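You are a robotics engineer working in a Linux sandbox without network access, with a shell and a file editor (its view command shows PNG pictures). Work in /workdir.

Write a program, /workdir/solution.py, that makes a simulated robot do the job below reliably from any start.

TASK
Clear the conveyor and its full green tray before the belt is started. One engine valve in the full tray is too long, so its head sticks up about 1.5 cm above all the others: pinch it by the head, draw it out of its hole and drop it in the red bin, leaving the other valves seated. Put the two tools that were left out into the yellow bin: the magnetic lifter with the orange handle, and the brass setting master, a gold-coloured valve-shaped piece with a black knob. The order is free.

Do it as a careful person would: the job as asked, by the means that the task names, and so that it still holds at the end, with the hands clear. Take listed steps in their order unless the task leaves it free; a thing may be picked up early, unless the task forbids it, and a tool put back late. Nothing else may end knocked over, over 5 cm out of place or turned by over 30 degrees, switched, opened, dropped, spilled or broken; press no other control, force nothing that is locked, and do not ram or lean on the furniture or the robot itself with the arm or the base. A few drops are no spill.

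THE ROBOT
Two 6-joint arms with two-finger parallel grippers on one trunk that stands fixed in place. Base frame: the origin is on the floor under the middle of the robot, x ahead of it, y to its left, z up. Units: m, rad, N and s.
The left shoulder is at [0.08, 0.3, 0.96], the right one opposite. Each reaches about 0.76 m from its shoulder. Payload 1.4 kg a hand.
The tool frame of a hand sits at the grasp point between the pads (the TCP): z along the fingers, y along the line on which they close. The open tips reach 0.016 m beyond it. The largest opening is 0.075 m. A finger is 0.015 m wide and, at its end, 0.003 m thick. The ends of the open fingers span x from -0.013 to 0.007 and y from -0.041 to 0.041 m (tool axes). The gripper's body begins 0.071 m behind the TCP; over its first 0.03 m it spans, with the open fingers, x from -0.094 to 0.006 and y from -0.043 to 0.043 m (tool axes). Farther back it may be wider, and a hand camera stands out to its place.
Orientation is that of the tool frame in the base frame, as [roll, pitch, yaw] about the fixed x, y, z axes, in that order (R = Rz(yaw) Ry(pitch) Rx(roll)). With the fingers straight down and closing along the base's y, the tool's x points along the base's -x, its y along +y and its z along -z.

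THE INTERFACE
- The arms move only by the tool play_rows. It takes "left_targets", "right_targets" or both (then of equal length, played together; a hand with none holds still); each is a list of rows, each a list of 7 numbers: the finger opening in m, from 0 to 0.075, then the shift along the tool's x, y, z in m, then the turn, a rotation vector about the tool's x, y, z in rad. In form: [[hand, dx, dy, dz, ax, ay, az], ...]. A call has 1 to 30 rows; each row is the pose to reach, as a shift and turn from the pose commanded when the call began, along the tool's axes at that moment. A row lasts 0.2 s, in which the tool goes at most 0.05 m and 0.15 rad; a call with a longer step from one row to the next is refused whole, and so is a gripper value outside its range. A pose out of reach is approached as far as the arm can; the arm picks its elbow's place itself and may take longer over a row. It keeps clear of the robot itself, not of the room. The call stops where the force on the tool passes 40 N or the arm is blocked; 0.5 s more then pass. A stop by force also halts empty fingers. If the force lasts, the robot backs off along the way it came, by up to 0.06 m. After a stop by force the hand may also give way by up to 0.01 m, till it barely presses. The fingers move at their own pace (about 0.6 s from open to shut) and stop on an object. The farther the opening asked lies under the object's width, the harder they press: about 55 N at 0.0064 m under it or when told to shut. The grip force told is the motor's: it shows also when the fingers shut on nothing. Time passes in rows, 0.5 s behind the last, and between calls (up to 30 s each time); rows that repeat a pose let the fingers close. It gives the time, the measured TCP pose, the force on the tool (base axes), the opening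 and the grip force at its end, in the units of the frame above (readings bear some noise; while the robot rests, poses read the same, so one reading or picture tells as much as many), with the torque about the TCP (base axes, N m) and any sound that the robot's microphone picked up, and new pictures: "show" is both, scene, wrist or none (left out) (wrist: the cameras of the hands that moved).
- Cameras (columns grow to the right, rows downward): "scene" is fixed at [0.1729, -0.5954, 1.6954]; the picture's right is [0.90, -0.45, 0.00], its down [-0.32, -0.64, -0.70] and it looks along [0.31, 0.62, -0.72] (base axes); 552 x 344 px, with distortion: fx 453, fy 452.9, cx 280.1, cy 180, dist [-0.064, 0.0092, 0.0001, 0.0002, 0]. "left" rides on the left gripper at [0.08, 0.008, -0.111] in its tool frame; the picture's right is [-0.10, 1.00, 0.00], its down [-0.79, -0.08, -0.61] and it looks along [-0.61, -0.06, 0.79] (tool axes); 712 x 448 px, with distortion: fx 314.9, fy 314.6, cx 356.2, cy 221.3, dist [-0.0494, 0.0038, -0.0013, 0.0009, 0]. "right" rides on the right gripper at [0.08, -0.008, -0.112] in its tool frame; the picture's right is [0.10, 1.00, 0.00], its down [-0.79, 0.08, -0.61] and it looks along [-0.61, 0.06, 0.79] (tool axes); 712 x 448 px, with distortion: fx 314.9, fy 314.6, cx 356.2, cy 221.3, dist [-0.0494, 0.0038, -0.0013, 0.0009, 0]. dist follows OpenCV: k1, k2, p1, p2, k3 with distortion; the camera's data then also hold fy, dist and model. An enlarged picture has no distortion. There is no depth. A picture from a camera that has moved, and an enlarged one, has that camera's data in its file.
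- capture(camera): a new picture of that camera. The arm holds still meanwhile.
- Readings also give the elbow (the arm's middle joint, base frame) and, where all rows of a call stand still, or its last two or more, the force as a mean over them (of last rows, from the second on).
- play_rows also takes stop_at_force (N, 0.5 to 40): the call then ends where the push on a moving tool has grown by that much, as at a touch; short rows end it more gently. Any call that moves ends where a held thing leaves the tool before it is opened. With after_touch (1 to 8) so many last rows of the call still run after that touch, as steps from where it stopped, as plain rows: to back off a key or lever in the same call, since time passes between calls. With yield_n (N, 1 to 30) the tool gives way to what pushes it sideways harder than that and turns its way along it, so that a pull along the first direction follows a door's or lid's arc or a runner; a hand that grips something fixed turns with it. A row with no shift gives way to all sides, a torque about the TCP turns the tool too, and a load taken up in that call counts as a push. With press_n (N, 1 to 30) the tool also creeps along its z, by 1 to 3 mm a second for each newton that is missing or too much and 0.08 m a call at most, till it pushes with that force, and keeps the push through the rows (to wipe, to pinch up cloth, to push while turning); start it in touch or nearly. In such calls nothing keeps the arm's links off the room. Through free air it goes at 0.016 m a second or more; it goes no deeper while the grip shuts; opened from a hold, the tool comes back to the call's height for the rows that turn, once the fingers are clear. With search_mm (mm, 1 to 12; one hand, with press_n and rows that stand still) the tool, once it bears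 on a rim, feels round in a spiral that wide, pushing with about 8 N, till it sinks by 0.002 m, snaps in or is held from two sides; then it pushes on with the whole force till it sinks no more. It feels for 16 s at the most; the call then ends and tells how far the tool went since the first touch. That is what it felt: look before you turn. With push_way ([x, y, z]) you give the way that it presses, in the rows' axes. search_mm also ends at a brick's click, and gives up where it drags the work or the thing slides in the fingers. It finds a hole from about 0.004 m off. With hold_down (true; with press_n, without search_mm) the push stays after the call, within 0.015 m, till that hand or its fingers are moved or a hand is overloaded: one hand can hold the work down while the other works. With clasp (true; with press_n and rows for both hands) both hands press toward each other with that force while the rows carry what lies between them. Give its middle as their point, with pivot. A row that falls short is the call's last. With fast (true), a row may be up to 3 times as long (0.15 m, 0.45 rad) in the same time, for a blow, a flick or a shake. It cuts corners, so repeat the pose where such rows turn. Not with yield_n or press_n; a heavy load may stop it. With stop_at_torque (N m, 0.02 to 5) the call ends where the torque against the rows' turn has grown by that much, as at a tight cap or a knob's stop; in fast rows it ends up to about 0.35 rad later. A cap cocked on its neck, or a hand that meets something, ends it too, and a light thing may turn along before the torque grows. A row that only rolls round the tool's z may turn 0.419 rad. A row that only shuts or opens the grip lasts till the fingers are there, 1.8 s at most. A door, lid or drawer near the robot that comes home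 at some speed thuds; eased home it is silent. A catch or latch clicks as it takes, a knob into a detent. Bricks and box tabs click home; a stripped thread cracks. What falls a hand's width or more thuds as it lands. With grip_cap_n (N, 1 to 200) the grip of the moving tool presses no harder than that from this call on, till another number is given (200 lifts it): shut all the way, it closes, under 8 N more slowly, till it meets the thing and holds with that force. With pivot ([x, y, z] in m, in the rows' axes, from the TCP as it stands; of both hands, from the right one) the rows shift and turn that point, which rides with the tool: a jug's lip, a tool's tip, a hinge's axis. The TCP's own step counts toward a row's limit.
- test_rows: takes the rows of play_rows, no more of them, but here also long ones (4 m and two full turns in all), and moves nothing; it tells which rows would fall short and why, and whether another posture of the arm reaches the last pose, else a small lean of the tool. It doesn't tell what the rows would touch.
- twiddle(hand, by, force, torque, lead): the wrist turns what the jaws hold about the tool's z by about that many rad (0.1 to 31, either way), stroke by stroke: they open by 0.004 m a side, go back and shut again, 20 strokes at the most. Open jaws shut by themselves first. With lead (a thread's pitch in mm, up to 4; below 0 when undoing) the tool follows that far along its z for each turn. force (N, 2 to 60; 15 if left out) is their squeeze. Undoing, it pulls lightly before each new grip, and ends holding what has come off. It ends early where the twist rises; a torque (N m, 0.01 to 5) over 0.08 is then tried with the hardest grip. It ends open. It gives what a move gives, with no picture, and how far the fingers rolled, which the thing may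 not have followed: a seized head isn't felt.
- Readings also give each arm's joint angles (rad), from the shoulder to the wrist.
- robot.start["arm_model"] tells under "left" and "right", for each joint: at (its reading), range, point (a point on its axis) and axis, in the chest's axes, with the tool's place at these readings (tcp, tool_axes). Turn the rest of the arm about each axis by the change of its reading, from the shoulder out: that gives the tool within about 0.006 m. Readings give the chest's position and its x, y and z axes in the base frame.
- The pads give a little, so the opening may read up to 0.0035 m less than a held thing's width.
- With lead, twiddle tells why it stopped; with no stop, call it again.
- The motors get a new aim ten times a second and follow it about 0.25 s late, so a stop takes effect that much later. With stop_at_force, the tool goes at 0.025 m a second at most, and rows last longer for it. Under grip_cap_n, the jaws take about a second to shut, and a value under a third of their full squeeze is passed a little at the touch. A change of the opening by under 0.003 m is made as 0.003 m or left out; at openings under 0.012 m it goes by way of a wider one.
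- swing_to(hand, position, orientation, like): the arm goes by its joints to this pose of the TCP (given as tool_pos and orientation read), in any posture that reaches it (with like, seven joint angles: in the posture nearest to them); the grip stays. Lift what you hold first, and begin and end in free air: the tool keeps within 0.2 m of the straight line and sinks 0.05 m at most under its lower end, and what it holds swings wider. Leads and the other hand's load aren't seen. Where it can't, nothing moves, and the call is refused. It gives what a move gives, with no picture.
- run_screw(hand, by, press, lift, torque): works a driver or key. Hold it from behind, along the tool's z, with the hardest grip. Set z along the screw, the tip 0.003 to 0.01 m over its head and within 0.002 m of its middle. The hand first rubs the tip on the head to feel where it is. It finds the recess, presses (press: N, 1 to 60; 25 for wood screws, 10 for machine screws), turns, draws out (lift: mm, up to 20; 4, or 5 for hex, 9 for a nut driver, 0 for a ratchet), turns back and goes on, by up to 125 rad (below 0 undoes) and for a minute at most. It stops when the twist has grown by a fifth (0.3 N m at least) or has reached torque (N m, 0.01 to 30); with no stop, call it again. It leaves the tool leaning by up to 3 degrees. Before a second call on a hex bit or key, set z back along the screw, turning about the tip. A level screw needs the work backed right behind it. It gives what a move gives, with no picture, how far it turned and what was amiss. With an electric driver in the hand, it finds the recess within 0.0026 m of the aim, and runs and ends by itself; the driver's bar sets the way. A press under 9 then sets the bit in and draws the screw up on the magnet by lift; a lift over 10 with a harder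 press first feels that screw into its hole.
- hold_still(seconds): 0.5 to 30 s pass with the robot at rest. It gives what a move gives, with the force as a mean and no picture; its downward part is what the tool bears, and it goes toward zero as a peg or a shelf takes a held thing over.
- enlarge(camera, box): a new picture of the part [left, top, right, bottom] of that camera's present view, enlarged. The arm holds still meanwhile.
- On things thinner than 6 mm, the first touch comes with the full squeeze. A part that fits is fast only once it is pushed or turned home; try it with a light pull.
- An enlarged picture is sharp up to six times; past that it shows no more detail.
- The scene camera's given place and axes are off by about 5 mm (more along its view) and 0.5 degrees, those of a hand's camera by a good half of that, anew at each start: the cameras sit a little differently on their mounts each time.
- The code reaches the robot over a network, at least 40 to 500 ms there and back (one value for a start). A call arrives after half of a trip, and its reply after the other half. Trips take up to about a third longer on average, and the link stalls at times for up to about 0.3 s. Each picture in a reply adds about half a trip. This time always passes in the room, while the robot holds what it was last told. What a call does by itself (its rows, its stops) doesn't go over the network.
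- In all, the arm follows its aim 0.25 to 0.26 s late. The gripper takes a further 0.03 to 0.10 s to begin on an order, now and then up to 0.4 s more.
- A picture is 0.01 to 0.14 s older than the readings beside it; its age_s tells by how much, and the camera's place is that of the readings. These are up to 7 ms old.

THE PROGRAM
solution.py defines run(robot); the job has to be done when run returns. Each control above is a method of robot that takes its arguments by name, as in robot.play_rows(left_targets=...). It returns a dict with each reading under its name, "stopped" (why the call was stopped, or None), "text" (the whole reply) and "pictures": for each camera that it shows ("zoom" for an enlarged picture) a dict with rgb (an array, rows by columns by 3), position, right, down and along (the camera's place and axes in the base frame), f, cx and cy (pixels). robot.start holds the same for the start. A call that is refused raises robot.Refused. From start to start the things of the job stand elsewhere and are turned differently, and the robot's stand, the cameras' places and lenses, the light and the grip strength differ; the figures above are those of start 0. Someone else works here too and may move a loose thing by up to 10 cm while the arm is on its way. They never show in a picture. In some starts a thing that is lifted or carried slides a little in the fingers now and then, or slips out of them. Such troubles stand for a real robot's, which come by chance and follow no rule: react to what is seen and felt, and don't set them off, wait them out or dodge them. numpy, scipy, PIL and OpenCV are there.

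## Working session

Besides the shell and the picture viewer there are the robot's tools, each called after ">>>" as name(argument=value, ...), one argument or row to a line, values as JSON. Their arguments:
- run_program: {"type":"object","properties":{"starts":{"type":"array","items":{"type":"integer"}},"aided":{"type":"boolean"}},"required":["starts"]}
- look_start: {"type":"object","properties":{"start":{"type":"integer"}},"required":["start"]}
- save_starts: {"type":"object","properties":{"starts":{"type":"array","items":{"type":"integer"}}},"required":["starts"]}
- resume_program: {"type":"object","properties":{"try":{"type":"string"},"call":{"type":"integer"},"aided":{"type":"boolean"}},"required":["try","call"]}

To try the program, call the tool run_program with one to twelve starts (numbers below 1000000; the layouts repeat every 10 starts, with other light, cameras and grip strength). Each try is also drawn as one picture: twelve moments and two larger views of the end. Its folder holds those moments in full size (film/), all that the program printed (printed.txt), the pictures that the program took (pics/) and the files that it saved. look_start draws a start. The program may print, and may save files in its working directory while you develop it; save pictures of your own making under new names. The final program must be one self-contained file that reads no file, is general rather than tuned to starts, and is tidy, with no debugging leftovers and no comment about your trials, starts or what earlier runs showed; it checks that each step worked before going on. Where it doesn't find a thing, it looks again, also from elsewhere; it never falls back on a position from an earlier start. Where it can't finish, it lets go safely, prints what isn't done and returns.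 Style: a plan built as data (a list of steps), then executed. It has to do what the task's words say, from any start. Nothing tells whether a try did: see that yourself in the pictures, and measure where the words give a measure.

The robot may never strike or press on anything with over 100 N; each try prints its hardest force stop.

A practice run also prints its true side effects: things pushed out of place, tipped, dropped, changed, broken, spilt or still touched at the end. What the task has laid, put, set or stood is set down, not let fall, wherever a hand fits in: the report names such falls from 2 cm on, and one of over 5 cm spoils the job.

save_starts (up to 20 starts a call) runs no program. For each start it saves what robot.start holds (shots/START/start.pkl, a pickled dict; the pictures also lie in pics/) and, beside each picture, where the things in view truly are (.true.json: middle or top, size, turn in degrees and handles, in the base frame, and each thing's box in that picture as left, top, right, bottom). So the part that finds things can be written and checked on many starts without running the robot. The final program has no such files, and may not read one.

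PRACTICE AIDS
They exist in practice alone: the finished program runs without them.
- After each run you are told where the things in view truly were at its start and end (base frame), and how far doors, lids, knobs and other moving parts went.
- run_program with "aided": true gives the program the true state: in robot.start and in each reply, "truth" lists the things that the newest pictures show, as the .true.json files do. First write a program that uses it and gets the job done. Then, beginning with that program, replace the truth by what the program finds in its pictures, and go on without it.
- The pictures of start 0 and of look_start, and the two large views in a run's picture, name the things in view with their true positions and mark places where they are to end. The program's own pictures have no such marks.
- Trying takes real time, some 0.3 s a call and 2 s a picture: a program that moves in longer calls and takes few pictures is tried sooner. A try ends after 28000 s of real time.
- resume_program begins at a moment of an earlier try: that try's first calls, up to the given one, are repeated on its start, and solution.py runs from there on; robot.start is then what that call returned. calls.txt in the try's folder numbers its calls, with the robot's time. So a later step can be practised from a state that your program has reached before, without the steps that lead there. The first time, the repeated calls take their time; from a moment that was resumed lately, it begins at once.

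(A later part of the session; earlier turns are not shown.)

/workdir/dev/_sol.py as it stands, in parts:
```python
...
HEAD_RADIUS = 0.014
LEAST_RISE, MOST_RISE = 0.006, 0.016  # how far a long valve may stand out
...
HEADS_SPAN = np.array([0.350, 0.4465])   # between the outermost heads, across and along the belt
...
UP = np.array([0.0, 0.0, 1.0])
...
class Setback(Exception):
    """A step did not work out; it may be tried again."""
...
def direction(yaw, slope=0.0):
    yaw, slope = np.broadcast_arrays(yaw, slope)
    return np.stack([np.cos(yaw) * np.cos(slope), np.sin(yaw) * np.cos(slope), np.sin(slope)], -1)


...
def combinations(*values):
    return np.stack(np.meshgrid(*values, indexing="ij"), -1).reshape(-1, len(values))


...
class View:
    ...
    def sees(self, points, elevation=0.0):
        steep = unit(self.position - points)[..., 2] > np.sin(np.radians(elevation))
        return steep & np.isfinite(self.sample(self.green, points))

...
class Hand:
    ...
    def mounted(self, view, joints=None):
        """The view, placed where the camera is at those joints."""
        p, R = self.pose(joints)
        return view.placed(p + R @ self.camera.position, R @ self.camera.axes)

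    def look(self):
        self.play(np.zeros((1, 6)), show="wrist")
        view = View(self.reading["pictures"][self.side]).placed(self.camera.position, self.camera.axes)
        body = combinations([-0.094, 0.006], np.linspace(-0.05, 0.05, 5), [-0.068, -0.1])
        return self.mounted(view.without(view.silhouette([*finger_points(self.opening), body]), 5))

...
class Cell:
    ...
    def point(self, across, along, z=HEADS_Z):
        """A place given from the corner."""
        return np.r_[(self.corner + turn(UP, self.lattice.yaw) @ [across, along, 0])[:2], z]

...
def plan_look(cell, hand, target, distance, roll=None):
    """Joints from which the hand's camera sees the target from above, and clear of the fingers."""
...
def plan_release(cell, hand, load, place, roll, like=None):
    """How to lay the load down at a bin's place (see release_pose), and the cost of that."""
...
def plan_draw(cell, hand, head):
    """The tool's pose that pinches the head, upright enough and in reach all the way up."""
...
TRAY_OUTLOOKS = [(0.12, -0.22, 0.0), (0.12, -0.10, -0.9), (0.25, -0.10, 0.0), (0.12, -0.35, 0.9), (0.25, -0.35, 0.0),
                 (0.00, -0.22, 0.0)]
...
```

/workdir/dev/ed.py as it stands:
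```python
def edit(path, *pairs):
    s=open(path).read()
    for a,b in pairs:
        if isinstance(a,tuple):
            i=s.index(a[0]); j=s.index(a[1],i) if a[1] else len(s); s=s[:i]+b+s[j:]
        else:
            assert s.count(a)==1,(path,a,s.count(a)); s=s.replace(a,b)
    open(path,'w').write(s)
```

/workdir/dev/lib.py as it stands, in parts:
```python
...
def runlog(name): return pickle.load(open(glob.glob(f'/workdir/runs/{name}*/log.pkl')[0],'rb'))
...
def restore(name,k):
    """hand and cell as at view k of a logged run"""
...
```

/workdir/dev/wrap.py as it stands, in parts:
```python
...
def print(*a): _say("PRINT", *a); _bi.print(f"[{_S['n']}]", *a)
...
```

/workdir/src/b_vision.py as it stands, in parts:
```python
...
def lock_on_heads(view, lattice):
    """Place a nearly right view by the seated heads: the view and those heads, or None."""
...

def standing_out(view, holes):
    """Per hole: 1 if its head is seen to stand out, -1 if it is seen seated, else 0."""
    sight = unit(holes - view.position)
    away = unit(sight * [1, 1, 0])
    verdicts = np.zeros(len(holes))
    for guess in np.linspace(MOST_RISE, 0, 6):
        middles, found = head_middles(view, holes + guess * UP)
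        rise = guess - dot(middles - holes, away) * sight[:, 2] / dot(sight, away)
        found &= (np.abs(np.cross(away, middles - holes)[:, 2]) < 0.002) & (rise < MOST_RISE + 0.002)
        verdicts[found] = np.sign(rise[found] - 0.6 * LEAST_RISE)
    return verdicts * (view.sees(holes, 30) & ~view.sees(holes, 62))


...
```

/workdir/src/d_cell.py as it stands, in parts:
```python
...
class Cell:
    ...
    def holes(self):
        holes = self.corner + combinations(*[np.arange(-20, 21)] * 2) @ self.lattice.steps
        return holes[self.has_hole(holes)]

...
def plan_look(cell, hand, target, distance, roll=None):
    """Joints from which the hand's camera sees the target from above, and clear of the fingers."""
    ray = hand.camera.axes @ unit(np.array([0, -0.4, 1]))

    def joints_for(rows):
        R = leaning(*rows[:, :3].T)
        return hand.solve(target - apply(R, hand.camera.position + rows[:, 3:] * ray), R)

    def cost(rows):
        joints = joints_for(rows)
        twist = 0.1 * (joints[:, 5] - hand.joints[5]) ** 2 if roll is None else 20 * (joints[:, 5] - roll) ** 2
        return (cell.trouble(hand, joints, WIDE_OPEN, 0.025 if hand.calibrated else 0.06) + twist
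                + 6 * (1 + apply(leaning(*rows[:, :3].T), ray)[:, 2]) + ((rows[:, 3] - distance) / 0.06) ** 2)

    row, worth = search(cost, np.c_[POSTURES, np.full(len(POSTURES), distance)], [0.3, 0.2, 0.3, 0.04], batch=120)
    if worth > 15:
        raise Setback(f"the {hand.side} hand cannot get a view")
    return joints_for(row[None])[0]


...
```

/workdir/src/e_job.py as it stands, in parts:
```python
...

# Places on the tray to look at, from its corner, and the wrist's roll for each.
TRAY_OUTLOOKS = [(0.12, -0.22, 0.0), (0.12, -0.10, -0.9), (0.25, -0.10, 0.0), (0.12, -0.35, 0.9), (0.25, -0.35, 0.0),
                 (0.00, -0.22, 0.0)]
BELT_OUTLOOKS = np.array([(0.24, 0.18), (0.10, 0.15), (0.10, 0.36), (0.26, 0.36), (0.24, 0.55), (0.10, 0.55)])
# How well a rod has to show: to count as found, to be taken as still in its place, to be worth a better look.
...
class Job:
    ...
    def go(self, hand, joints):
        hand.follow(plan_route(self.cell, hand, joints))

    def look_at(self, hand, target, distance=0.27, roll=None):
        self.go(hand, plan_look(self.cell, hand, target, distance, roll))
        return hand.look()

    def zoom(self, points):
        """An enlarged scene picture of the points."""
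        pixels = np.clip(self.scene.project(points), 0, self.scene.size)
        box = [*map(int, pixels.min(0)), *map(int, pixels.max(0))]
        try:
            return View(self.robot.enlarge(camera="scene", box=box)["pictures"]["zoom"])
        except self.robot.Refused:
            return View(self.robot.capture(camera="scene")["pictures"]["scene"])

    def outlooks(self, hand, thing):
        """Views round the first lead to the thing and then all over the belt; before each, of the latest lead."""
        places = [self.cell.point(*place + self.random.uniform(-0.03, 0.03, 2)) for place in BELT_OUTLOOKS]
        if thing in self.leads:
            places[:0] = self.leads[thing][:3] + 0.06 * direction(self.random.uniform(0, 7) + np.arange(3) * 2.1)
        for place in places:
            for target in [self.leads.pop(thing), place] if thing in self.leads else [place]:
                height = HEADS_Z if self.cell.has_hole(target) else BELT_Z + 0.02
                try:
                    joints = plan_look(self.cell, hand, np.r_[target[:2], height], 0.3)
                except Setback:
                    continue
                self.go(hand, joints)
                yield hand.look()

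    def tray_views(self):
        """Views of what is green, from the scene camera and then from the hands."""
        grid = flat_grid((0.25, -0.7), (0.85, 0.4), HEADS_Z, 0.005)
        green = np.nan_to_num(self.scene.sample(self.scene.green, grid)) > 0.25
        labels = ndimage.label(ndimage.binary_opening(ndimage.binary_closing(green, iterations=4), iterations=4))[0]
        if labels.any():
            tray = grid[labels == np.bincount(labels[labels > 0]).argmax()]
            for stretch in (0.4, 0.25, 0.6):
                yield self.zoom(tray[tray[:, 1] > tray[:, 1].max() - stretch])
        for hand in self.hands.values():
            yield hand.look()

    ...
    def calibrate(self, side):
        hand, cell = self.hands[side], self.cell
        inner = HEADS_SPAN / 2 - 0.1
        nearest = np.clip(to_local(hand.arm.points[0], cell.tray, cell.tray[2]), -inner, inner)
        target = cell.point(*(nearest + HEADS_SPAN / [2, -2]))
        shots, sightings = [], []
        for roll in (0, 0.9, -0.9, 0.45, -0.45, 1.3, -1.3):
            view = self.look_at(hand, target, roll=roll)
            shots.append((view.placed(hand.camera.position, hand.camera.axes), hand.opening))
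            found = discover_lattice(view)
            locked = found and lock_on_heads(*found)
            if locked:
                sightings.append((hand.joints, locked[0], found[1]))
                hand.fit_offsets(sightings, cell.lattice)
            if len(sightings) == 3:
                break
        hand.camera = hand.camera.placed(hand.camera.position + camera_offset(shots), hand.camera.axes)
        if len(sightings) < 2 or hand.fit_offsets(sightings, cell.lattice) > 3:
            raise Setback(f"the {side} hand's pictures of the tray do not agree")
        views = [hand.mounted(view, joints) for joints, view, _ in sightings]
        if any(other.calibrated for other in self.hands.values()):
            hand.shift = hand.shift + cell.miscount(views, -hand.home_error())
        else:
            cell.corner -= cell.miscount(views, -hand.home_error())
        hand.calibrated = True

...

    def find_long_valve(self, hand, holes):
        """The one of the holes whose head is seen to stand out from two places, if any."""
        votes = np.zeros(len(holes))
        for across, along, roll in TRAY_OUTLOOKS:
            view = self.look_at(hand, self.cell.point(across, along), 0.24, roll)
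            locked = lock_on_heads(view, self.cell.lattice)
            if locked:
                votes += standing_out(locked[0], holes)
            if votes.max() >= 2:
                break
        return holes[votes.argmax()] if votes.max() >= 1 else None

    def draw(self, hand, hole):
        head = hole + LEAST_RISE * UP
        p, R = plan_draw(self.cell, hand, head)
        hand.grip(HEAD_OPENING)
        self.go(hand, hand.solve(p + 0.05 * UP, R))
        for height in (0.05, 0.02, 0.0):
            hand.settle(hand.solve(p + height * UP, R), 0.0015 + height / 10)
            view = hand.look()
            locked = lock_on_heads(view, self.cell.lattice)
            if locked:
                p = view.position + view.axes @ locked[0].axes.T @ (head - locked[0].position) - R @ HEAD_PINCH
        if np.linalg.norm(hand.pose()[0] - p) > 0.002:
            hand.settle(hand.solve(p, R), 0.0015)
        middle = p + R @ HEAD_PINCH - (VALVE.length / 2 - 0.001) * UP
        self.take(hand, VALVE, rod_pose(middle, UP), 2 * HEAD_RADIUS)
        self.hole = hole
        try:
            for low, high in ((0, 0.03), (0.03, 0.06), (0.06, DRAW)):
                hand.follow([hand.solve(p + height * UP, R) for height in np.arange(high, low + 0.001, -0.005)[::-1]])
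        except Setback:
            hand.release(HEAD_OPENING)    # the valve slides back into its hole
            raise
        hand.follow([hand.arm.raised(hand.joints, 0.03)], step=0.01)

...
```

>>> run_program(
  starts=[40,41,42,43,44,45,46,47,48,49],
  aided=true,
)

```text
start 40: the program ran to its end; ended at 375 s after 112 calls; force stops 0; side effects: none; picture: runs/022_start40/film.png
truly, at the start (base frame, m): long engine valve middle [0.582, -0.288, 0.881], turned -180.0 degrees; reject bin middle [0.488, 0.079, 0.835], turned -90.0 degrees; brass setting master middle [0.468, 0.218, 0.814], turned 180.0 degrees; rework bin middle [0.61, 0.09, 0.835], turned 88.0 degrees; magnetic lifter middle [0.59, 0.277, 0.814], turned 180.0 degrees; engine valve middle [0.372, -0.453, 0.882], turned 180.0 degrees; engine valve middle [0.372, -0.5, 0.882], turned -180.0 degrees; engine valve middle [0.372, -0.406, 0.882], turned 180.0 degrees; engine valve middle [0.395, -0.476, 0.882], turned 180.0 degrees; engine valve middle [0.372, -0.547, 0.882], turned 180.0 degrees; engine valve middle [0.395, -0.429, 0.882], turned -180.0 degrees; engine valve middle [0.395, -0.523, 0.882], turned -180.0 degrees; engine valve middle [0.372, -0.359, 0.882], turned -180.0 degrees; engine valve middle [0.395, -0.382, 0.882], turned -180.0 degrees; engine valve middle [0.419, -0.453, 0.882], turned 180.0 degrees; engine valve middle [0.419, -0.5, 0.882], turned 180.0 degrees
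truly, at the end (base frame, m): long engine valve middle [0.484, 0.095, 0.817], turned 45.0 degrees; reject bin middle [0.488, 0.078, 0.835], turned -90.0 degrees; brass setting master middle [0.597, 0.09, 0.818], turned 172.0 degrees; rework bin middle [0.61, 0.09, 0.835], turned 88.0 degrees; magnetic lifter middle [0.625, 0.086, 0.818], turned 170.0 degrees; engine valve middle [0.372, -0.5, 0.882], turned -180.0 degrees; engine valve middle [0.372, -0.453, 0.882], turned 180.0 degrees; engine valve middle [0.372, -0.547, 0.882], turned 180.0 degrees; engine valve middle [0.395, -0.476, 0.882], turned 180.0 degrees; engine valve middle [0.395, -0.523, 0.882], turned -180.0 degrees; engine valve middle [0.372, -0.406, 0.882], turned 180.0 degrees; engine valve middle [0.395, -0.429, 0.882], turned -180.0 degrees; engine valve middle [0.419, -0.5, 0.882], turned 180.0 degrees; engine valve middle [0.395, -0.57, 0.882], turned -180.0 degrees; engine valve middle [0.419, -0.453, 0.882], turned 180.0 degrees; engine valve middle [0.419, -0.547, 0.882], turned -180.0 degrees
[112] all done

start 41: the program ran to its end; ended at 429 s after 132 calls; force stops 0; side effects: none; picture: runs/022_start41/film.png
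truly, at the start (base frame, m): long engine valve middle [0.582, -0.288, 0.881], turned -180.0 degrees; reject bin middle [0.488, 0.079, 0.835], turned -90.0 degrees; brass setting master middle [0.468, 0.218, 0.814], turned 180.0 degrees; rework bin middle [0.611, 0.104, 0.835], turned 87.0 degrees; magnetic lifter middle [0.59, 0.277, 0.814], turned 180.0 degrees; engine valve middle [0.372, -0.453, 0.882], turned 180.0 degrees; engine valve middle [0.372, -0.5, 0.882], turned -180.0 degrees; engine valve middle [0.372, -0.406, 0.882], turned 180.0 degrees; engine valve middle [0.395, -0.476, 0.882], turned 180.0 degrees; engine valve middle [0.395, -0.429, 0.882], turned -180.0 degrees; engine valve middle [0.372, -0.359, 0.882], turned -180.0 degrees; engine valve middle [0.395, -0.523, 0.882], turned -180.0 degrees; engine valve middle [0.395, -0.382, 0.882], turned -180.0 degrees; engine valve middle [0.419, -0.453, 0.882], turned 180.0 degrees; engine valve middle [0.419, -0.5, 0.882], turned 180.0 degrees; engine valve middle [0.419, -0.406, 0.882], turned -180.0 degrees
truly, at the end (base frame, m): long engine valve middle [0.487, 0.094, 0.817], turned 112.0 degrees; reject bin middle [0.488, 0.077, 0.835], turned -89.0 degrees; brass setting master middle [0.594, 0.114, 0.818], turned 17.0 degrees; rework bin middle [0.611, 0.104, 0.835], turned 87.0 degrees; magnetic lifter middle [0.631, 0.107, 0.818], turned 173.0 degrees; engine valve middle [0.372, -0.5, 0.882], turned -180.0 degrees; engine valve middle [0.372, -0.453, 0.882], turned 180.0 degrees; engine valve middle [0.372, -0.547, 0.882], turned 180.0 degrees; engine valve middle [0.395, -0.476, 0.882], turned 180.0 degrees; engine valve middle [0.372, -0.406, 0.882], turned 180.0 degrees; engine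 valve middle [0.395, -0.523, 0.882], turned -180.0 degrees; engine valve middle [0.395, -0.429, 0.882], turned -180.0 degrees; engine valve middle [0.419, -0.5, 0.882], turned 180.0 degrees; engine valve middle [0.395, -0.57, 0.882], turned -180.0 degrees; engine valve middle [0.419, -0.453, 0.882], turned 180.0 degrees; engine valve middle [0.395, -0.382, 0.882], turned -180.0 degrees
[53] put the master into the yellow bin: the brass setting master slipped out of the fingers
[132] all done

start 42: the program ran to its end; ended at 369 s after 116 calls; force stops 0; side effects: none; picture: runs/022_start42/film.png
truly, at the start (base frame, m): long engine valve middle [0.582, -0.238, 0.881], turned -180.0 degrees; reject bin middle [0.488, 0.129, 0.835], turned -90.0 degrees; brass setting master middle [0.468, 0.268, 0.814], turned 180.0 degrees; rework bin middle [0.616, 0.062, 0.835], turned 91.0 degrees; magnetic lifter middle [0.59, 0.327, 0.814], turned 180.0 degrees; engine valve middle [0.372, -0.45, 0.882], turned -180.0 degrees; engine valve middle [0.372, -0.497, 0.882], turned 180.0 degrees; engine valve middle [0.372, -0.403, 0.882], turned 180.0 degrees; engine valve middle [0.395, -0.473, 0.882], turned -180.0 degrees; engine valve middle [0.395, -0.426, 0.882], turned 180.0 degrees; engine valve middle [0.372, -0.356, 0.882], turned 180.0 degrees; engine valve middle [0.395, -0.52, 0.882], turned -180.0 degrees; engine valve middle [0.395, -0.379, 0.882], turned -180.0 degrees; engine valve middle [0.419, -0.45, 0.882], turned 180.0 degrees; engine valve middle [0.419, -0.497, 0.882], turned -180.0 degrees; engine valve middle [0.419, -0.403, 0.882], turned 180.0 degrees
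truly, at the end (base frame, m): long engine valve middle [0.484, 0.159, 0.817], turned 43.0 degrees; reject bin middle [0.488, 0.127, 0.835], turned -89.0 degrees; brass setting master middle [0.619, 0.068, 0.818], turned 179.0 degrees; rework bin middle [0.616, 0.062, 0.835], turned 91.0 degrees; magnetic lifter middle [0.642, 0.064, 0.818], turned 176.0 degrees; engine valve middle [0.372, -0.497, 0.882], turned 180.0 degrees; engine valve middle [0.372, -0.45, 0.882], turned -180.0 degrees; engine valve middle [0.395, -0.473, 0.882], turned -180.0 degrees; engine valve middle [0.372, -0.403, 0.882], turned 180.0 degrees; engine valve middle [0.395, -0.52, 0.882], turned -180.0 degrees; engine valve middle [0.395, -0.426, 0.882], turned 180.0 degrees; engine valve middle [0.419, -0.497, 0.882], turned -180.0 degrees; engine valve middle [0.419, -0.45, 0.882], turned 180.0 degrees; engine valve middle [0.395, -0.379, 0.882], turned -180.0 degrees; engine valve middle [0.372, -0.356, 0.882], turned 180.0 degrees; engine valve middle [0.419, -0.403, 0.882], turned 180.0 degrees
[116] all done

start 43: the program ran to its end; ended at 388 s after 114 calls; force stops 0; side effects: none; picture: runs/022_start43/film.png
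truly, at the start (base frame, m): long engine valve middle [0.582, -0.188, 0.881], turned -180.0 degrees; reject bin middle [0.488, 0.179, 0.835], turned -90.0 degrees; brass setting master middle [0.468, 0.318, 0.814], turned 180.0 degrees; rework bin middle [0.616, 0.138, 0.835], turned -92.0 degrees; magnetic lifter middle [0.59, 0.377, 0.814], turned 180.0 degrees; engine valve middle [0.372, -0.447, 0.882], turned 180.0 degrees; engine valve middle [0.372, -0.4, 0.882], turned -180.0 degrees; engine valve middle [0.395, -0.47, 0.882], turned -180.0 degrees; engine valve middle [0.395, -0.423, 0.882], turned -180.0 degrees; engine valve middle [0.372, -0.353, 0.882], turned 180.0 degrees; engine valve middle [0.395, -0.376, 0.882], turned 180.0 degrees; engine valve middle [0.419, -0.447, 0.882], turned -180.0 degrees; engine valve middle [0.419, -0.4, 0.882], turned 180.0 degrees; engine valve middle [0.442, -0.47, 0.882], turned 180.0 degrees; engine valve middle [0.395, -0.329, 0.882], turned -180.0 degrees; engine valve middle [0.4, -0.576, 0.882], turned -180.0 degrees
truly, at the end (base frame, m): long engine valve middle [0.479, 0.199, 0.817], turned 44.0 degrees; reject bin middle [0.488, 0.177, 0.835], turned -89.0 degrees; brass setting master middle [0.607, 0.144, 0.818], turned 174.0 degrees; rework bin middle [0.616, 0.138, 0.835], turned -92.0 degrees; magnetic lifter middle [0.634, 0.141, 0.818], turned 178.0 degrees; engine valve middle [0.372, -0.447, 0.882], turned 180.0 degrees; engine valve middle [0.395, -0.47, 0.882], turned -180.0 degrees; engine valve middle [0.372, -0.4, 0.882], turned -180.0 degrees; engine valve middle [0.395, -0.423, 0.882], turned -180.0 degrees; engine valve middle [0.419, -0.447, 0.882], turned -180.0 degrees; engine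 valve middle [0.395, -0.376, 0.882], turned 180.0 degrees; engine valve middle [0.372, -0.353, 0.882], turned 180.0 degrees; engine valve middle [0.419, -0.4, 0.882], turned 180.0 degrees; engine valve middle [0.4, -0.576, 0.882], turned -180.0 degrees; engine valve middle [0.376, -0.6, 0.882], turned -180.0 degrees; engine valve middle [0.442, -0.47, 0.882], turned 180.0 degrees
[114] all done

start 44: the program ran to its end; ended at 407 s after 107 calls; force stops 0; side effects: none; picture: runs/022_start44/film.png
truly, at the start (base frame, m): long engine valve middle [0.582, -0.188, 0.881], turned -180.0 degrees; reject bin middle [0.488, 0.179, 0.835], turned -90.0 degrees; brass setting master middle [0.468, 0.318, 0.814], turned 180.0 degrees; rework bin middle [0.608, 0.18, 0.835], turned -90.0 degrees; magnetic lifter middle [0.59, 0.377, 0.814], turned 180.0 degrees; engine valve middle [0.372, -0.447, 0.882], turned 180.0 degrees; engine valve middle [0.372, -0.4, 0.882], turned -180.0 degrees; engine valve middle [0.395, -0.47, 0.882], turned -180.0 degrees; engine valve middle [0.395, -0.423, 0.882], turned -180.0 degrees; engine valve middle [0.372, -0.353, 0.882], turned 180.0 degrees; engine valve middle [0.395, -0.376, 0.882], turned 180.0 degrees; engine valve middle [0.419, -0.447, 0.882], turned -180.0 degrees; engine valve middle [0.376, -0.6, 0.882], turned -180.0 degrees; engine valve middle [0.419, -0.4, 0.882], turned 180.0 degrees; engine valve middle [0.4, -0.576, 0.882], turned -180.0 degrees; engine valve middle [0.442, -0.47, 0.882], turned 180.0 degrees
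truly, at the end (base frame, m): long engine valve middle [0.482, 0.199, 0.817], turned 49.0 degrees; reject bin middle [0.488, 0.177, 0.835], turned -89.0 degrees; brass setting master middle [0.578, 0.18, 0.818], turned 171.0 degrees; rework bin middle [0.606, 0.18, 0.835], turned -89.0 degrees; magnetic lifter middle [0.618, 0.179, 0.818], turned -179.0 degrees; engine valve middle [0.372, -0.447, 0.882], turned 180.0 degrees; engine valve middle [0.395, -0.47, 0.882], turned -180.0 degrees; engine valve middle [0.372, -0.4, 0.882], turned -180.0 degrees; engine valve middle [0.395, -0.423, 0.882], turned -180.0 degrees; engine valve middle [0.376, -0.6, 0.882], turned -180.0 degrees; engine valve middle [0.4, -0.576, 0.882], turned -180.0 degrees; engine valve middle [0.419, -0.447, 0.882], turned -180.0 degrees; engine valve middle [0.395, -0.376, 0.882], turned 180.0 degrees; engine valve middle [0.442, -0.47, 0.882], turned 180.0 degrees; engine valve middle [0.372, -0.353, 0.882], turned 180.0 degrees; engine valve middle [0.419, -0.4, 0.882], turned 180.0 degrees
[107] all done

start 45: the program ran to its end; ended at 377 s after 108 calls; force stops 0; side effects: none; picture: runs/022_start45/film.png
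truly, at the start (base frame, m): long engine valve middle [0.582, -0.288, 0.881], turned -180.0 degrees; reject bin middle [0.488, 0.079, 0.835], turned -90.0 degrees; brass setting master middle [0.468, 0.218, 0.814], turned 180.0 degrees; rework bin middle [0.608, 0.08, 0.835], turned -90.0 degrees; magnetic lifter middle [0.59, 0.277, 0.814], turned 180.0 degrees; engine valve middle [0.372, -0.453, 0.882], turned 180.0 degrees; engine valve middle [0.372, -0.5, 0.882], turned -180.0 degrees; engine valve middle [0.372, -0.406, 0.882], turned 180.0 degrees; engine valve middle [0.395, -0.476, 0.882], turned 180.0 degrees; engine valve middle [0.395, -0.429, 0.882], turned -180.0 degrees; engine valve middle [0.372, -0.547, 0.882], turned 180.0 degrees; engine valve middle [0.372, -0.359, 0.882], turned -180.0 degrees; engine valve middle [0.395, -0.523, 0.882], turned -180.0 degrees; engine valve middle [0.395, -0.382, 0.882], turned -180.0 degrees; engine valve middle [0.419, -0.453, 0.882], turned 180.0 degrees; engine valve middle [0.419, -0.5, 0.882], turned 180.0 degrees
truly, at the end (base frame, m): long engine valve middle [0.478, 0.106, 0.817], turned 53.0 degrees; reject bin middle [0.488, 0.078, 0.835], turned -89.0 degrees; brass setting master middle [0.608, 0.081, 0.818], turned 176.0 degrees; rework bin middle [0.608, 0.08, 0.835], turned -90.0 degrees; magnetic lifter middle [0.632, 0.082, 0.818], turned 175.0 degrees; engine valve middle [0.372, -0.5, 0.882], turned -180.0 degrees; engine valve middle [0.372, -0.453, 0.882], turned 180.0 degrees; engine valve middle [0.372, -0.547, 0.882], turned 180.0 degrees; engine valve middle [0.395, -0.476, 0.882], turned 180.0 degrees; engine valve middle [0.372, -0.406, 0.882], turned 180.0 degrees; engine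 valve middle [0.395, -0.523, 0.882], turned -180.0 degrees; engine valve middle [0.395, -0.429, 0.882], turned -180.0 degrees; engine valve middle [0.419, -0.5, 0.882], turned 180.0 degrees; engine valve middle [0.419, -0.453, 0.882], turned 180.0 degrees; engine valve middle [0.395, -0.57, 0.882], turned -180.0 degrees; engine valve middle [0.395, -0.382, 0.882], turned 180.0 degrees
[108] all done

start 46: the program ran to its end; ended at 416 s after 99 calls; force stops 0; side effects: none; picture: runs/022_start46/film.png
truly, at the start (base frame, m): long engine valve middle [0.582, -0.238, 0.881], turned -180.0 degrees; reject bin middle [0.488, 0.129, 0.835], turned -90.0 degrees; brass setting master middle [0.468, 0.268, 0.814], turned 180.0 degrees; rework bin middle [0.608, 0.13, 0.835], turned -90.0 degrees; magnetic lifter middle [0.59, 0.327, 0.814], turned 180.0 degrees; engine valve middle [0.372, -0.45, 0.882], turned -180.0 degrees; engine valve middle [0.372, -0.497, 0.882], turned 180.0 degrees; engine valve middle [0.372, -0.403, 0.882], turned 180.0 degrees; engine valve middle [0.395, -0.473, 0.882], turned -180.0 degrees; engine valve middle [0.395, -0.426, 0.882], turned 180.0 degrees; engine valve middle [0.395, -0.52, 0.882], turned -180.0 degrees; engine valve middle [0.372, -0.356, 0.882], turned 180.0 degrees; engine valve middle [0.395, -0.379, 0.882], turned -180.0 degrees; engine valve middle [0.419, -0.45, 0.882], turned 180.0 degrees; engine valve middle [0.419, -0.497, 0.882], turned -180.0 degrees; engine valve middle [0.419, -0.403, 0.882], turned 180.0 degrees
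truly, at the end (base frame, m): long engine valve middle [0.48, 0.155, 0.817], turned 38.0 degrees; reject bin middle [0.488, 0.128, 0.835], turned -90.0 degrees; brass setting master middle [0.586, 0.131, 0.818], turned 98.0 degrees; rework bin middle [0.606, 0.129, 0.835], turned -90.0 degrees; magnetic lifter middle [0.629, 0.128, 0.818], turned 180.0 degrees; engine valve middle [0.372, -0.497, 0.882], turned 180.0 degrees; engine valve middle [0.372, -0.45, 0.882], turned -180.0 degrees; engine valve middle [0.395, -0.473, 0.882], turned -180.0 degrees; engine valve middle [0.395, -0.52, 0.882], turned -180.0 degrees; engine valve middle [0.372, -0.403, 0.882], turned 180.0 degrees; engine valve middle [0.395, -0.426, 0.882], turned 180.0 degrees; engine valve middle [0.419, -0.497, 0.882], turned -180.0 degrees; engine valve middle [0.419, -0.45, 0.882], turned 180.0 degrees; engine valve middle [0.395, -0.379, 0.882], turned -180.0 degrees; engine valve middle [0.372, -0.356, 0.882], turned 180.0 degrees; engine valve middle [0.419, -0.403, 0.882], turned 180.0 degrees
[99] all done

start 47: the program ran to its end; ended at 405 s after 103 calls; force stops 0; side effects: none; picture: runs/022_start47/film.png
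truly, at the start (base frame, m): long engine valve middle [0.582, -0.188, 0.881], turned -180.0 degrees; reject bin middle [0.488, 0.179, 0.835], turned -90.0 degrees; brass setting master middle [0.468, 0.318, 0.814], turned 180.0 degrees; rework bin middle [0.608, 0.18, 0.835], turned -90.0 degrees; magnetic lifter middle [0.59, 0.377, 0.814], turned 180.0 degrees; engine valve middle [0.372, -0.447, 0.882], turned 180.0 degrees; engine valve middle [0.372, -0.4, 0.882], turned -180.0 degrees; engine valve middle [0.395, -0.47, 0.882], turned -180.0 degrees; engine valve middle [0.395, -0.423, 0.882], turned -180.0 degrees; engine valve middle [0.372, -0.353, 0.882], turned 180.0 degrees; engine valve middle [0.395, -0.376, 0.882], turned 180.0 degrees; engine valve middle [0.419, -0.447, 0.882], turned -180.0 degrees; engine valve middle [0.419, -0.4, 0.882], turned 180.0 degrees; engine valve middle [0.442, -0.47, 0.882], turned 180.0 degrees; engine valve middle [0.372, -0.306, 0.882], turned 180.0 degrees; engine valve middle [0.395, -0.329, 0.882], turned -180.0 degrees
truly, at the end (base frame, m): long engine valve middle [0.486, 0.202, 0.817], turned 38.0 degrees; reject bin middle [0.488, 0.177, 0.835], turned -89.0 degrees; brass setting master middle [0.579, 0.186, 0.818], turned 177.0 degrees; rework bin middle [0.605, 0.181, 0.835], turned -89.0 degrees; magnetic lifter middle [0.607, 0.18, 0.818], turned 175.0 degrees; engine valve middle [0.372, -0.447, 0.882], turned 180.0 degrees; engine valve middle [0.395, -0.47, 0.882], turned -180.0 degrees; engine valve middle [0.372, -0.4, 0.882], turned -180.0 degrees; engine valve middle [0.395, -0.423, 0.882], turned -180.0 degrees; engine valve middle [0.376, -0.6, 0.882], turned -180.0 degrees; engine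 valve middle [0.419, -0.447, 0.882], turned -180.0 degrees; engine valve middle [0.4, -0.576, 0.882], turned -180.0 degrees; engine valve middle [0.395, -0.376, 0.882], turned 180.0 degrees; engine valve middle [0.372, -0.353, 0.882], turned 180.0 degrees; engine valve middle [0.442, -0.47, 0.882], turned 180.0 degrees; engine valve middle [0.419, -0.4, 0.882], turned 180.0 degrees
[103] all done

start 48: the program ran to its end; ended at 396 s after 105 calls; force stops 0; side effects: none; picture: runs/022_start48/film.png
truly, at the start (base frame, m): long engine valve middle [0.582, -0.288, 0.881], turned -180.0 degrees; reject bin middle [0.488, 0.079, 0.835], turned -90.0 degrees; brass setting master middle [0.468, 0.218, 0.814], turned 180.0 degrees; rework bin middle [0.608, 0.08, 0.835], turned -90.0 degrees; magnetic lifter middle [0.59, 0.277, 0.814], turned 180.0 degrees; engine valve middle [0.372, -0.453, 0.882], turned 180.0 degrees; engine valve middle [0.372, -0.5, 0.882], turned -180.0 degrees; engine valve middle [0.372, -0.406, 0.882], turned 180.0 degrees; engine valve middle [0.372, -0.547, 0.882], turned 180.0 degrees; engine valve middle [0.395, -0.476, 0.882], turned 180.0 degrees; engine valve middle [0.395, -0.429, 0.882], turned -180.0 degrees; engine valve middle [0.395, -0.523, 0.882], turned -180.0 degrees; engine valve middle [0.395, -0.382, 0.882], turned -180.0 degrees; engine valve middle [0.419, -0.453, 0.882], turned 180.0 degrees; engine valve middle [0.419, -0.5, 0.882], turned 180.0 degrees; engine valve middle [0.395, -0.57, 0.882], turned -180.0 degrees
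truly, at the end (base frame, m): long engine valve middle [0.486, 0.105, 0.817], turned 43.0 degrees; reject bin middle [0.488, 0.078, 0.835], turned -90.0 degrees; brass setting master middle [0.599, 0.085, 0.818], turned 174.0 degrees; rework bin middle [0.608, 0.08, 0.835], turned -90.0 degrees; magnetic lifter middle [0.631, 0.078, 0.818], turned -180.0 degrees; engine valve middle [0.372, -0.5, 0.882], turned -180.0 degrees; engine valve middle [0.372, -0.453, 0.882], turned 180.0 degrees; engine valve middle [0.372, -0.547, 0.882], turned 180.0 degrees; engine valve middle [0.395, -0.476, 0.882], turned 180.0 degrees; engine valve middle [0.395, -0.523, 0.882], turned -180.0 degrees; engine valve middle [0.372, -0.406, 0.882], turned 180.0 degrees; engine valve middle [0.395, -0.429, 0.882], turned -180.0 degrees; engine valve middle [0.395, -0.57, 0.882], turned -180.0 degrees; engine valve middle [0.419, -0.5, 0.882], turned 180.0 degrees; engine valve middle [0.419, -0.453, 0.882], turned 180.0 degrees; engine valve middle [0.419, -0.547, 0.882], turned -180.0 degrees
[105] all done

start 49: the program ran to its end; ended at 487 s after 140 calls; force stops 0; side effects: none; picture: runs/022_start49/film.png
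truly, at the start (base frame, m): long engine valve middle [0.582, -0.238, 0.881], turned -180.0 degrees; reject bin middle [0.488, 0.129, 0.835], turned -90.0 degrees; brass setting master middle [0.468, 0.268, 0.814], turned 180.0 degrees; rework bin middle [0.608, 0.13, 0.835], turned -90.0 degrees; magnetic lifter middle [0.59, 0.327, 0.814], turned 180.0 degrees; engine valve middle [0.372, -0.45, 0.882], turned -180.0 degrees; engine valve middle [0.372, -0.497, 0.882], turned 180.0 degrees; engine valve middle [0.372, -0.403, 0.882], turned 180.0 degrees; engine valve middle [0.395, -0.473, 0.882], turned -180.0 degrees; engine valve middle [0.395, -0.426, 0.882], turned 180.0 degrees; engine valve middle [0.395, -0.52, 0.882], turned -180.0 degrees; engine valve middle [0.372, -0.356, 0.882], turned 180.0 degrees; engine valve middle [0.395, -0.379, 0.882], turned -180.0 degrees; engine valve middle [0.419, -0.45, 0.882], turned 180.0 degrees; engine valve middle [0.419, -0.497, 0.882], turned -180.0 degrees; engine valve middle [0.419, -0.403, 0.882], turned 180.0 degrees
truly, at the end (base frame, m): long engine valve middle [0.484, 0.154, 0.817], turned 46.0 degrees; reject bin middle [0.488, 0.127, 0.835], turned -89.0 degrees; brass setting master middle [0.593, 0.136, 0.818], turned -175.0 degrees; rework bin middle [0.605, 0.131, 0.835], turned -89.0 degrees; magnetic lifter middle [0.615, 0.129, 0.818], turned 178.0 degrees; engine valve middle [0.372, -0.497, 0.882], turned 180.0 degrees; engine valve middle [0.372, -0.45, 0.882], turned -180.0 degrees; engine valve middle [0.395, -0.473, 0.882], turned -180.0 degrees; engine valve middle [0.395, -0.52, 0.882], turned -180.0 degrees; engine valve middle [0.372, -0.403, 0.882], turned 180.0 degrees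; engine valve middle [0.395, -0.426, 0.882], turned 180.0 degrees; engine valve middle [0.419, -0.497, 0.882], turned -180.0 degrees; engine valve middle [0.419, -0.45, 0.882], turned 180.0 degrees; engine valve middle [0.395, -0.379, 0.882], turned -180.0 degrees; engine valve middle [0.442, -0.473, 0.882], turned -180.0 degrees; engine valve middle [0.442, -0.52, 0.882], turned 180.0 degrees
truly, parts that move: leak tester flap turns from 0 (shut) to 100 (open) degrees: 100 at the start, 100 to 100 on the way, 100 at the end; air lever turns from 0 (shut) to 90 (open) degrees: 90 at the start, 90 to 90 on the way, 90 at the end
[23] put the lifter into the yellow bin: the magnetic lifter slipped out of the fingers
[33] put the lifter into the yellow bin: the magnetic lifter had to be drawn clear first
[140] all done
```

```bash
cd /workdir/dev; cat > t44.py <<'E'
from lib import *
L=runlog('022_start40')
kr=[i for i,d in enumerate(L['views']) if d.get('side')=='right' and d.get('load')][0]
kl=[i for i,d in enumerate(L['views']) if d.get('side')=='left' and d.get('load')][0]
R,cell,_,_=restore('022_start40',kr); Lh,_,_,_=restore('022_start40',kl)
load=R.load; print(cell.tray,cell.bins)
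base=(cell.corner.copy(),{k:v.copy() for k,v in cell.bins.items()})
for dy in (-0.1,0,0.1,0.2):
    cell.corner=base[0]+[0,dy,0]; cell.bins={k:v+[0,dy,0,0] for k,v in base[1].items()}; cell.lying={}
    H=cell.holes; H=H[np.lexsort((H[:,1].round(3),H[:,0].round(2)))][::4]
    res={}
    for name,h in (('R',R),('L',Lh)):
        ok=[]
        for hole in H:
            try: plan_draw(cell,h,hole+LEAST_RISE*UP); ok.append(1)
            except Setback: ok.append(0)
        res[name]=np.array(ok,bool)
        print(dy,name,'holes',sum(ok),'of',len(ok),'release',round(plan_release(cell,h,load,cell.bins['red'],0)[1],1),flush=True)
    print('   R fails at',H[~res['R']][:,:2].round(2).tolist(),' L ok there',res['L'][~res['R']].astype(int))
E
OMP_NUM_THREADS=1 python3 t44.py
```

```text
[ 0.54  -0.353  0.001] {'red': array([0.479, 0.074, 1.573, 0.002]), 'yellow': array([ 0.598,  0.084,  1.528, -0.003])}
-0.1 R holes 38 of 40 release 5.6
-0.1 L holes 3 of 40 release 5.5
   R fails at [[0.69, -0.65], [0.72, -0.58]]  L ok there [0 0]
0 R holes 40 of 40 release 6.1
0 L holes 7 of 40 release 5.4
   R fails at []  L ok there []
0.1 R holes 40 of 40 release 7.1
0.1 L holes 15 of 40 release 5.1
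   R fails at []  L ok there []
0.2 R holes 39 of 40 release 7.1
0.2 L holes 22 of 40 release 5.1
   R fails at [[0.69, 0.02]]  L ok there [1]
```

```bash
cd /workdir/dev; cat > t45.py <<'E'
from lib import *
for run in ('022_start40','022_start43'):
    L=runlog(run)
    k=[i for i,d in enumerate(L['views']) if 'find_long_valve' in d['where']][0]
    h,cell,v,d=restore(run,k); H=cell.holes; n=np.zeros(len(H),int)
    for a,b,roll in TRAY_OUTLOOKS:
        j=plan_look(cell,h,cell.point(a,b),0.24,roll); w=h.mounted(v,j)
        ring=H[:,None]+0.018*direction(np.arange(8)*np.pi/4)
        n+=w.sees(H,30)&~w.sees(H,62)&(w.sees(ring).sum(1)>=6)
    print(run,np.bincount(n),H[n<2][:,:2].round(2).tolist())
E
OMP_NUM_THREADS=1 python3 t45.py; grep -h "holes" ../runs/022_*/dbg.txt | cut -c14-
```

```text
022_start40 [ 4 65 59 30  2] [[0.39, -0.57], [0.37, -0.55], [0.44, -0.57], [0.41, -0.55], [0.39, -0.53], [0.37, -0.5], [0.44, -0.53], [0.41, -0.5], [0.39, -0.48], [0.37, -0.46], [0.44, -0.48], [0.41, -0.46], [0.39, -0.43], [0.37, -0.41], [0.48, -0.48], [0.46, -0.46], [0.44, -0.43], [0.41, -0.41], [0.39, -0.39], [0.37, -0.36], [0.62, -0.57], [0.48, -0.43], [0.46, -0.41], [0.44, -0.39], [0.41, -0.36], [0.39, -0.34], [0.37, -0.32], [0.67, -0.57], [0.51, -0.41], [0.44, -0.34], [0.41, -0.32], [0.39, -0.29], [0.37, -0.27], [0.72, -0.57], [0.69, -0.55], [0.44, -0.29], [0.41, -0.27], [0.39, -0.25], [0.37, -0.22], [0.72, -0.53], [0.69, -0.5], [0.6, -0.41], [0.46, -0.27], [0.44, -0.25], [0.41, -0.22], [0.39, -0.2], [0.37, -0.18], [0.72, -0.48], [0.51, -0.27], [0.48, -0.25], [0.46, -0.22], [0.41, -0.18], [0.39, -0.15], [0.36, -0.13], [0.72, -0.43], [0.51, -0.22], [0.48, -0.2], [0.44, -0.15], [0.41, -0.13], [0.72, -0.39], [0.69, -0.36], [0.72, -0.34], [0.69, -0.32], [0.72, -0.29], [0.72,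 -0.25], [0.72, -0.2], [0.65, -0.13], [0.72, -0.15], [0.69, -0.13]]
022_start43 [ 8 56 51 36  9] [[0.41, -0.46], [0.39, -0.44], [0.46, -0.46], [0.44, -0.44], [0.41, -0.42], [0.39, -0.39], [0.48, -0.44], [0.46, -0.42], [0.44, -0.39], [0.41, -0.37], [0.39, -0.35], [0.51, -0.42], [0.48, -0.39], [0.46, -0.37], [0.44, -0.35], [0.41, -0.32], [0.39, -0.3], [0.48, -0.35], [0.46, -0.32], [0.44, -0.3], [0.41, -0.28], [0.39, -0.25], [0.46, -0.28], [0.44, -0.25], [0.41, -0.23], [0.39, -0.21], [0.7, -0.46], [0.53, -0.3], [0.51, -0.27], [0.48, -0.25], [0.46, -0.23], [0.43, -0.21], [0.41, -0.18], [0.39, -0.16], [0.74, -0.46], [0.55, -0.27], [0.53, -0.25], [0.48, -0.2], [0.46, -0.18], [0.43, -0.16], [0.41, -0.14], [0.39, -0.11], [0.58, -0.25], [0.46, -0.13], [0.43, -0.11], [0.39, -0.07], [0.48, -0.11], [0.46, -0.09], [0.43, -0.06], [0.41, -0.04], [0.39, -0.02], [0.55, -0.13], [0.5, -0.09], [0.48, -0.06], [0.46, -0.04], [0.43, -0.02], [0.53, -0.06], [0.5, -0.04], [0.74, -0.23], [0.74, -0.18], [0.74, -0.13], [0.74, -0.09], [0.74, -0.04], [0.71, -0.02]]
holes 73 seated of 160 raised [ 0.576 -0.293]
holes 34 seated of 160 raised
holes 36 seated of 160 raised [ 0.623 -0.434] [ 0.576 -0.293]
holes 74 seated of 160 raised [ 0.591 -0.299]
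holes 35 seated of 160 raised
holes 37 seated of 160 raised [ 0.591 -0.299]
holes 80 seated of 160 raised [ 0.587 -0.236]
holes 30 seated of 160 raised
holes 39 seated of 160 raised [ 0.587 -0.236]
holes 73 seated of 160 raised [ 0.599 -0.18 ]
holes 27 seated of 160 raised
holes 42 seated of 160 raised [ 0.599 -0.18 ]
holes 74 seated of 160 raised [ 0.576 -0.194]
holes 30 seated of 160 raised
holes 29 seated of 160 raised [ 0.576 -0.194]
holes 73 seated of 160 raised [ 0.569 -0.289]
holes 27 seated of 160 raised
holes 41 seated of 160 raised
holes 37 seated of 160 raised
holes 41 seated of 160 raised
holes 65 seated of 160 raised [ 0.569 -0.289]
holes 75 seated of 160 raised [ 0.584 -0.235]
holes 32 seated of 160 raised
holes 35 seated of 160 raised [ 0.584 -0.235]
holes 71 seated of 160 raised [ 0.568 -0.19 ]
holes 32 seated of 160 raised
holes 30 seated of 160 raised [ 0.568 -0.19 ]
holes 71 seated of 160 raised [ 0.583 -0.286]
holes 30 seated of 160 raised
holes 34 seated of 160 raised [ 0.583 -0.286]
holes 70 seated of 160 raised [ 0.579 -0.241]
holes 33 seated of 160 raised
holes 34 seated of 160 raised [ 0.579 -0.241]
```

```bash
cd /workdir/dev; cp -r ../src /tmp/src_bak7; python3 - <<'E'
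from ed import edit
edit('../src/b_vision.py',
("""def standing_out(view, holes):
""","""def aslant(view, holes):
    \"\"\"Which heads the view has whole, and from an angle that tells their height.\"\"\"
    rims = holes + HEAD_RADIUS * direction(np.arange(4) * np.pi / 2)[:, None]
    return view.sees(rims, 30).all(0) & ~view.sees(holes, 62)


def standing_out(view, holes):
"""),
("verdicts * (view.sees(holes, 30) & ~view.sees(holes, 62))","verdicts * aslant(view, holes)"))
edit('../src/d_cell.py',
('''sees the target from above, and clear of the fingers."""''','''sees the target from above and clear of the fingers, or None."""'''),
("""    if worth > 15:
        raise Setback(f"the {hand.side} hand cannot get a view")
    return joints_for(row[None])[0]
""","""    return joints_for(row[None])[0] if worth < 15 else None
"""))
edit('../src/e_job.py',
(("# Places on the tray to look at","BELT_OUTLOOKS = "),"# Places on the belt to look at, from the tray's corner.\n"),
(("    def look_at(self","    def zoom"),'''    def look_from(self, hand, joints):
        if joints is None:
            raise Setback(f"the {hand.side} hand cannot get a view")
        self.go(hand, joints)
        return hand.look()

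'''),
(("                try:\n                    joints = plan_look","    def tray_views"),'''                joints = plan_look(self.cell, hand, np.r_[target[:2], height], 0.3)
                if joints is not None:
                    yield self.look_from(hand, joints)

'''),
("view = self.look_at(hand, target, roll=roll)","view = self.look_from(hand, plan_look(cell, hand, target, 0.27, roll))"),
(("    def find_long_valve","    def draw("),'''    def find_long_valve(self, hand, holes):
        """The one of the holes whose head is seen to stand out from three places, if any.

        Each look is from that of some random places which shows most of the suspect and the unjudged heads.
        """
        cell, view = self.cell, hand.look()
        votes, chances = np.zeros((2, len(holes)))
        for _ in range(6 + len(holes) // 15):
            wanted = 0.5 ** chances * np.select([votes > 0, votes < 0], [200, 0.1], 1)
            places = self.random.uniform([0, -HEADS_SPAN[1], -1.3], [HEADS_SPAN[0], 0, 1.3], (10, 3))
            options = [plan_look(cell, hand, cell.point(across, along), 0.24, roll) for across, along, roll in places]
            view = self.look_from(hand, max((joints for joints in options if joints is not None), default=None,
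                                            key=lambda joints: wanted @ aslant(hand.mounted(view, joints), holes)))
            locked = lock_on_heads(view, cell.lattice)
            if locked:
                votes += standing_out(locked[0], holes)
                chances += aslant(locked[0], holes)
            if votes.max() >= 3:
                return holes[votes.argmax()]

'''))
E
cat > t45.py <<'E'
from lib import *
for run in ('022_start40','022_start43'):
    L=runlog(run)
    k=[i for i,d in enumerate(L['views']) if 'find_long_valve' in d['where']][0]
    hand,cell,view,d=restore(run,k); holes=cell.holes; chances=np.zeros(len(holes)); random=np.random.default_rng(0)
    for _ in range(10):
        t=time.time(); wanted=0.5**chances*np.where(chances>0,0.1,1)
        places = random.uniform([0, -HEADS_SPAN[1], -1.3], [HEADS_SPAN[0], 0, 1.3], (10, 3))
        options = [plan_look(cell, hand, cell.point(across, along), 0.24, roll) for across, along, roll in places]
        j=max((joints for joints in options if joints is not None), default=None,key=lambda joints: wanted @ aslant(hand.mounted(view, joints), holes))
        chances+=aslant(hand.mounted(view,j),holes); print(sum(o is not None for o in options),(chances==0).sum(),j.round(2),round(time.time()-t,1))
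E
OMP_NUM_THREADS=1 python3 t45.py
```

```text
10 99 [-0.09  0.25  1.33  1.35  1.44  0.39] 5.3
10 59 [-0.04  0.7   0.7   1.3   1.86 -0.31] 4.9
10 36 [-0.08  0.54  0.96  1.34  1.35  0.58] 5.0
10 26 [0.06 0.19 1.4  1.34 1.51 0.3 ] 4.4
10 20 [-0.06  0.73  0.7   1.32  1.89 -0.71] 3.9
10 12 [-0.16  0.22  1.35  1.35  1.71 -0.2 ] 4.7
10 6 [ 0.37  0.78  0.69  1.29  1.98 -0.9 ] 4.0
10 3 [-0.94  0.41  1.23  1.35  1.27  0.98] 4.3
10 1 [-0.04  0.75  0.69  1.22  1.35  0.8 ] 4.4
10 0 [-0.44  0.75  0.69  1.2   1.31  0.72] 4.7
10 101 [0.17 0.34 1.19 1.34 1.38 0.4 ] 5.3
10 57 [ 0.41  0.48  0.96  1.34  1.78 -0.48] 4.7
10 35 [-0.23  0.66  0.7   1.3   1.4   0.46] 4.2
10 23 [0.34 0.29 1.23 1.34 1.45 0.31] 4.3
10 19 [0.24 0.46 0.98 1.34 1.6  0.15] 4.2
10 13 [ 0.18  0.21  1.35  1.35  1.72 -0.19] 4.3
10 8 [ 0.71  0.35  1.22  1.35  1.89 -0.81] 4.9
10 7 [-0.12  0.68  0.69  1.12  1.75 -0.3 ] 4.5
10 6 [0.31 0.58 0.94 1.35 1.2  0.81] 4.7
10 6 [ 0.33  0.23  1.32  1.34  1.75 -0.19] 4.8
```

```bash
cd /workdir/dev; cat > t45.py <<'E'
from lib import *
for run in ('022_start40','022_start43','022_start46'):
    L=runlog(run)
    k=[i for i,d in enumerate(L['views']) if 'find_long_valve' in d['where']][0]
    hand,cell,view,d=restore(run,k); holes=cell.holes
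    for name,places in (('grid',combinations([0.0,0.12,0.24],[-0.04,-0.16,-0.28,-0.40],[-1.3,0,1.3])),('grid2',combinations([0.03,0.17,0.3],[-0.05,-0.22,-0.39],[-1.2,0,1.2])),('grid3',combinations([0.0,0.12,0.26],[-0.04,-0.22,-0.40],[-1.4,-0.5,0.5,1.4]))):
        t=time.time()
        options=[plan_look(cell, hand, cell.point(across, along), 0.24, roll) for across, along, roll in places]
        A=np.array([aslant(hand.mounted(view,j),holes) for j in options if j is not None]); n=A.sum(0)
        chances=np.zeros(len(holes)); left=[]; B=A.copy()
        for _ in range(12):
            b=(B@(0.5**chances*np.where(chances>0,0.1,1))).argmax(); chances+=B[b]; B[b]=0; left.append(int((chances==0).sum()))
        print(run,name,len(A),'of',len(places),'seen<3:',np.bincount(n,minlength=3)[:3],left,round(time.time()-t),holes[n<2][:,:2].round(2).tolist())
E
OMP_NUM_THREADS=1 python3 t45.py
```

```text
022_start40 grid 36 of 36 seen<3: [0 0 1] [98, 62, 35, 19, 10, 3, 0, 0, 0, 0, 0, 0] 17 []
022_start40 grid2 27 of 27 seen<3: [ 2  1 21] [87, 42, 23, 11, 6, 4, 2, 2, 2, 2, 2, 2] 14 [[0.37, -0.41], [0.37, -0.36], [0.37, -0.32]]
022_start40 grid3 36 of 36 seen<3: [1 3 5] [97, 62, 44, 28, 17, 10, 6, 4, 3, 2, 1, 1] 16 [[0.37, -0.5], [0.37, -0.46], [0.37, -0.41], [0.37, -0.27]]
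022_start43 grid 36 of 36 seen<3: [0 0 5] [87, 50, 24, 11, 7, 4, 1, 0, 0, 0, 0, 0] 17 []
022_start43 grid2 27 of 27 seen<3: [ 1 14 20] [89, 48, 31, 19, 11, 7, 3, 2, 1, 1, 1, 1] 14 [[0.41, -0.46], [0.39, -0.44], [0.46, -0.46], [0.41, -0.42], [0.44, -0.39], [0.39, -0.35], [0.41, -0.32], [0.39, -0.3], [0.51, -0.37], [0.39, -0.25], [0.39, -0.21], [0.41, -0.18], [0.43, -0.16], [0.41, -0.14], [0.43, -0.11]]
022_start43 grid3 36 of 36 seen<3: [1 5 8] [92, 51, 32, 18, 13, 9, 5, 3, 2, 1, 1, 1] 17 [[0.41, -0.46], [0.39, -0.44], [0.41, -0.42], [0.39, -0.35], [0.41, -0.32], [0.41, -0.28]]
022_start46 grid 36 of 36 seen<3: [0 2 1] [94, 58, 33, 13, 7, 4, 2, 1, 0, 0, 0, 0] 17 [[0.37, -0.45], [0.37, -0.35]]
022_start46 grid2 27 of 27 seen<3: [ 0  3 12] [86, 42, 23, 9, 5, 1, 0, 0, 0, 0, 0, 0] 13 [[0.37, -0.35], [0.37, -0.31], [0.37, -0.26]]
022_start46 grid3 36 of 36 seen<3: [1 4 4] [89, 50, 32, 20, 12, 8, 5, 3, 2, 1, 1, 1] 15 [[0.37, -0.45], [0.37, -0.4], [0.4, -0.38], [0.37, -0.21], [0.37, -0.12]]
```

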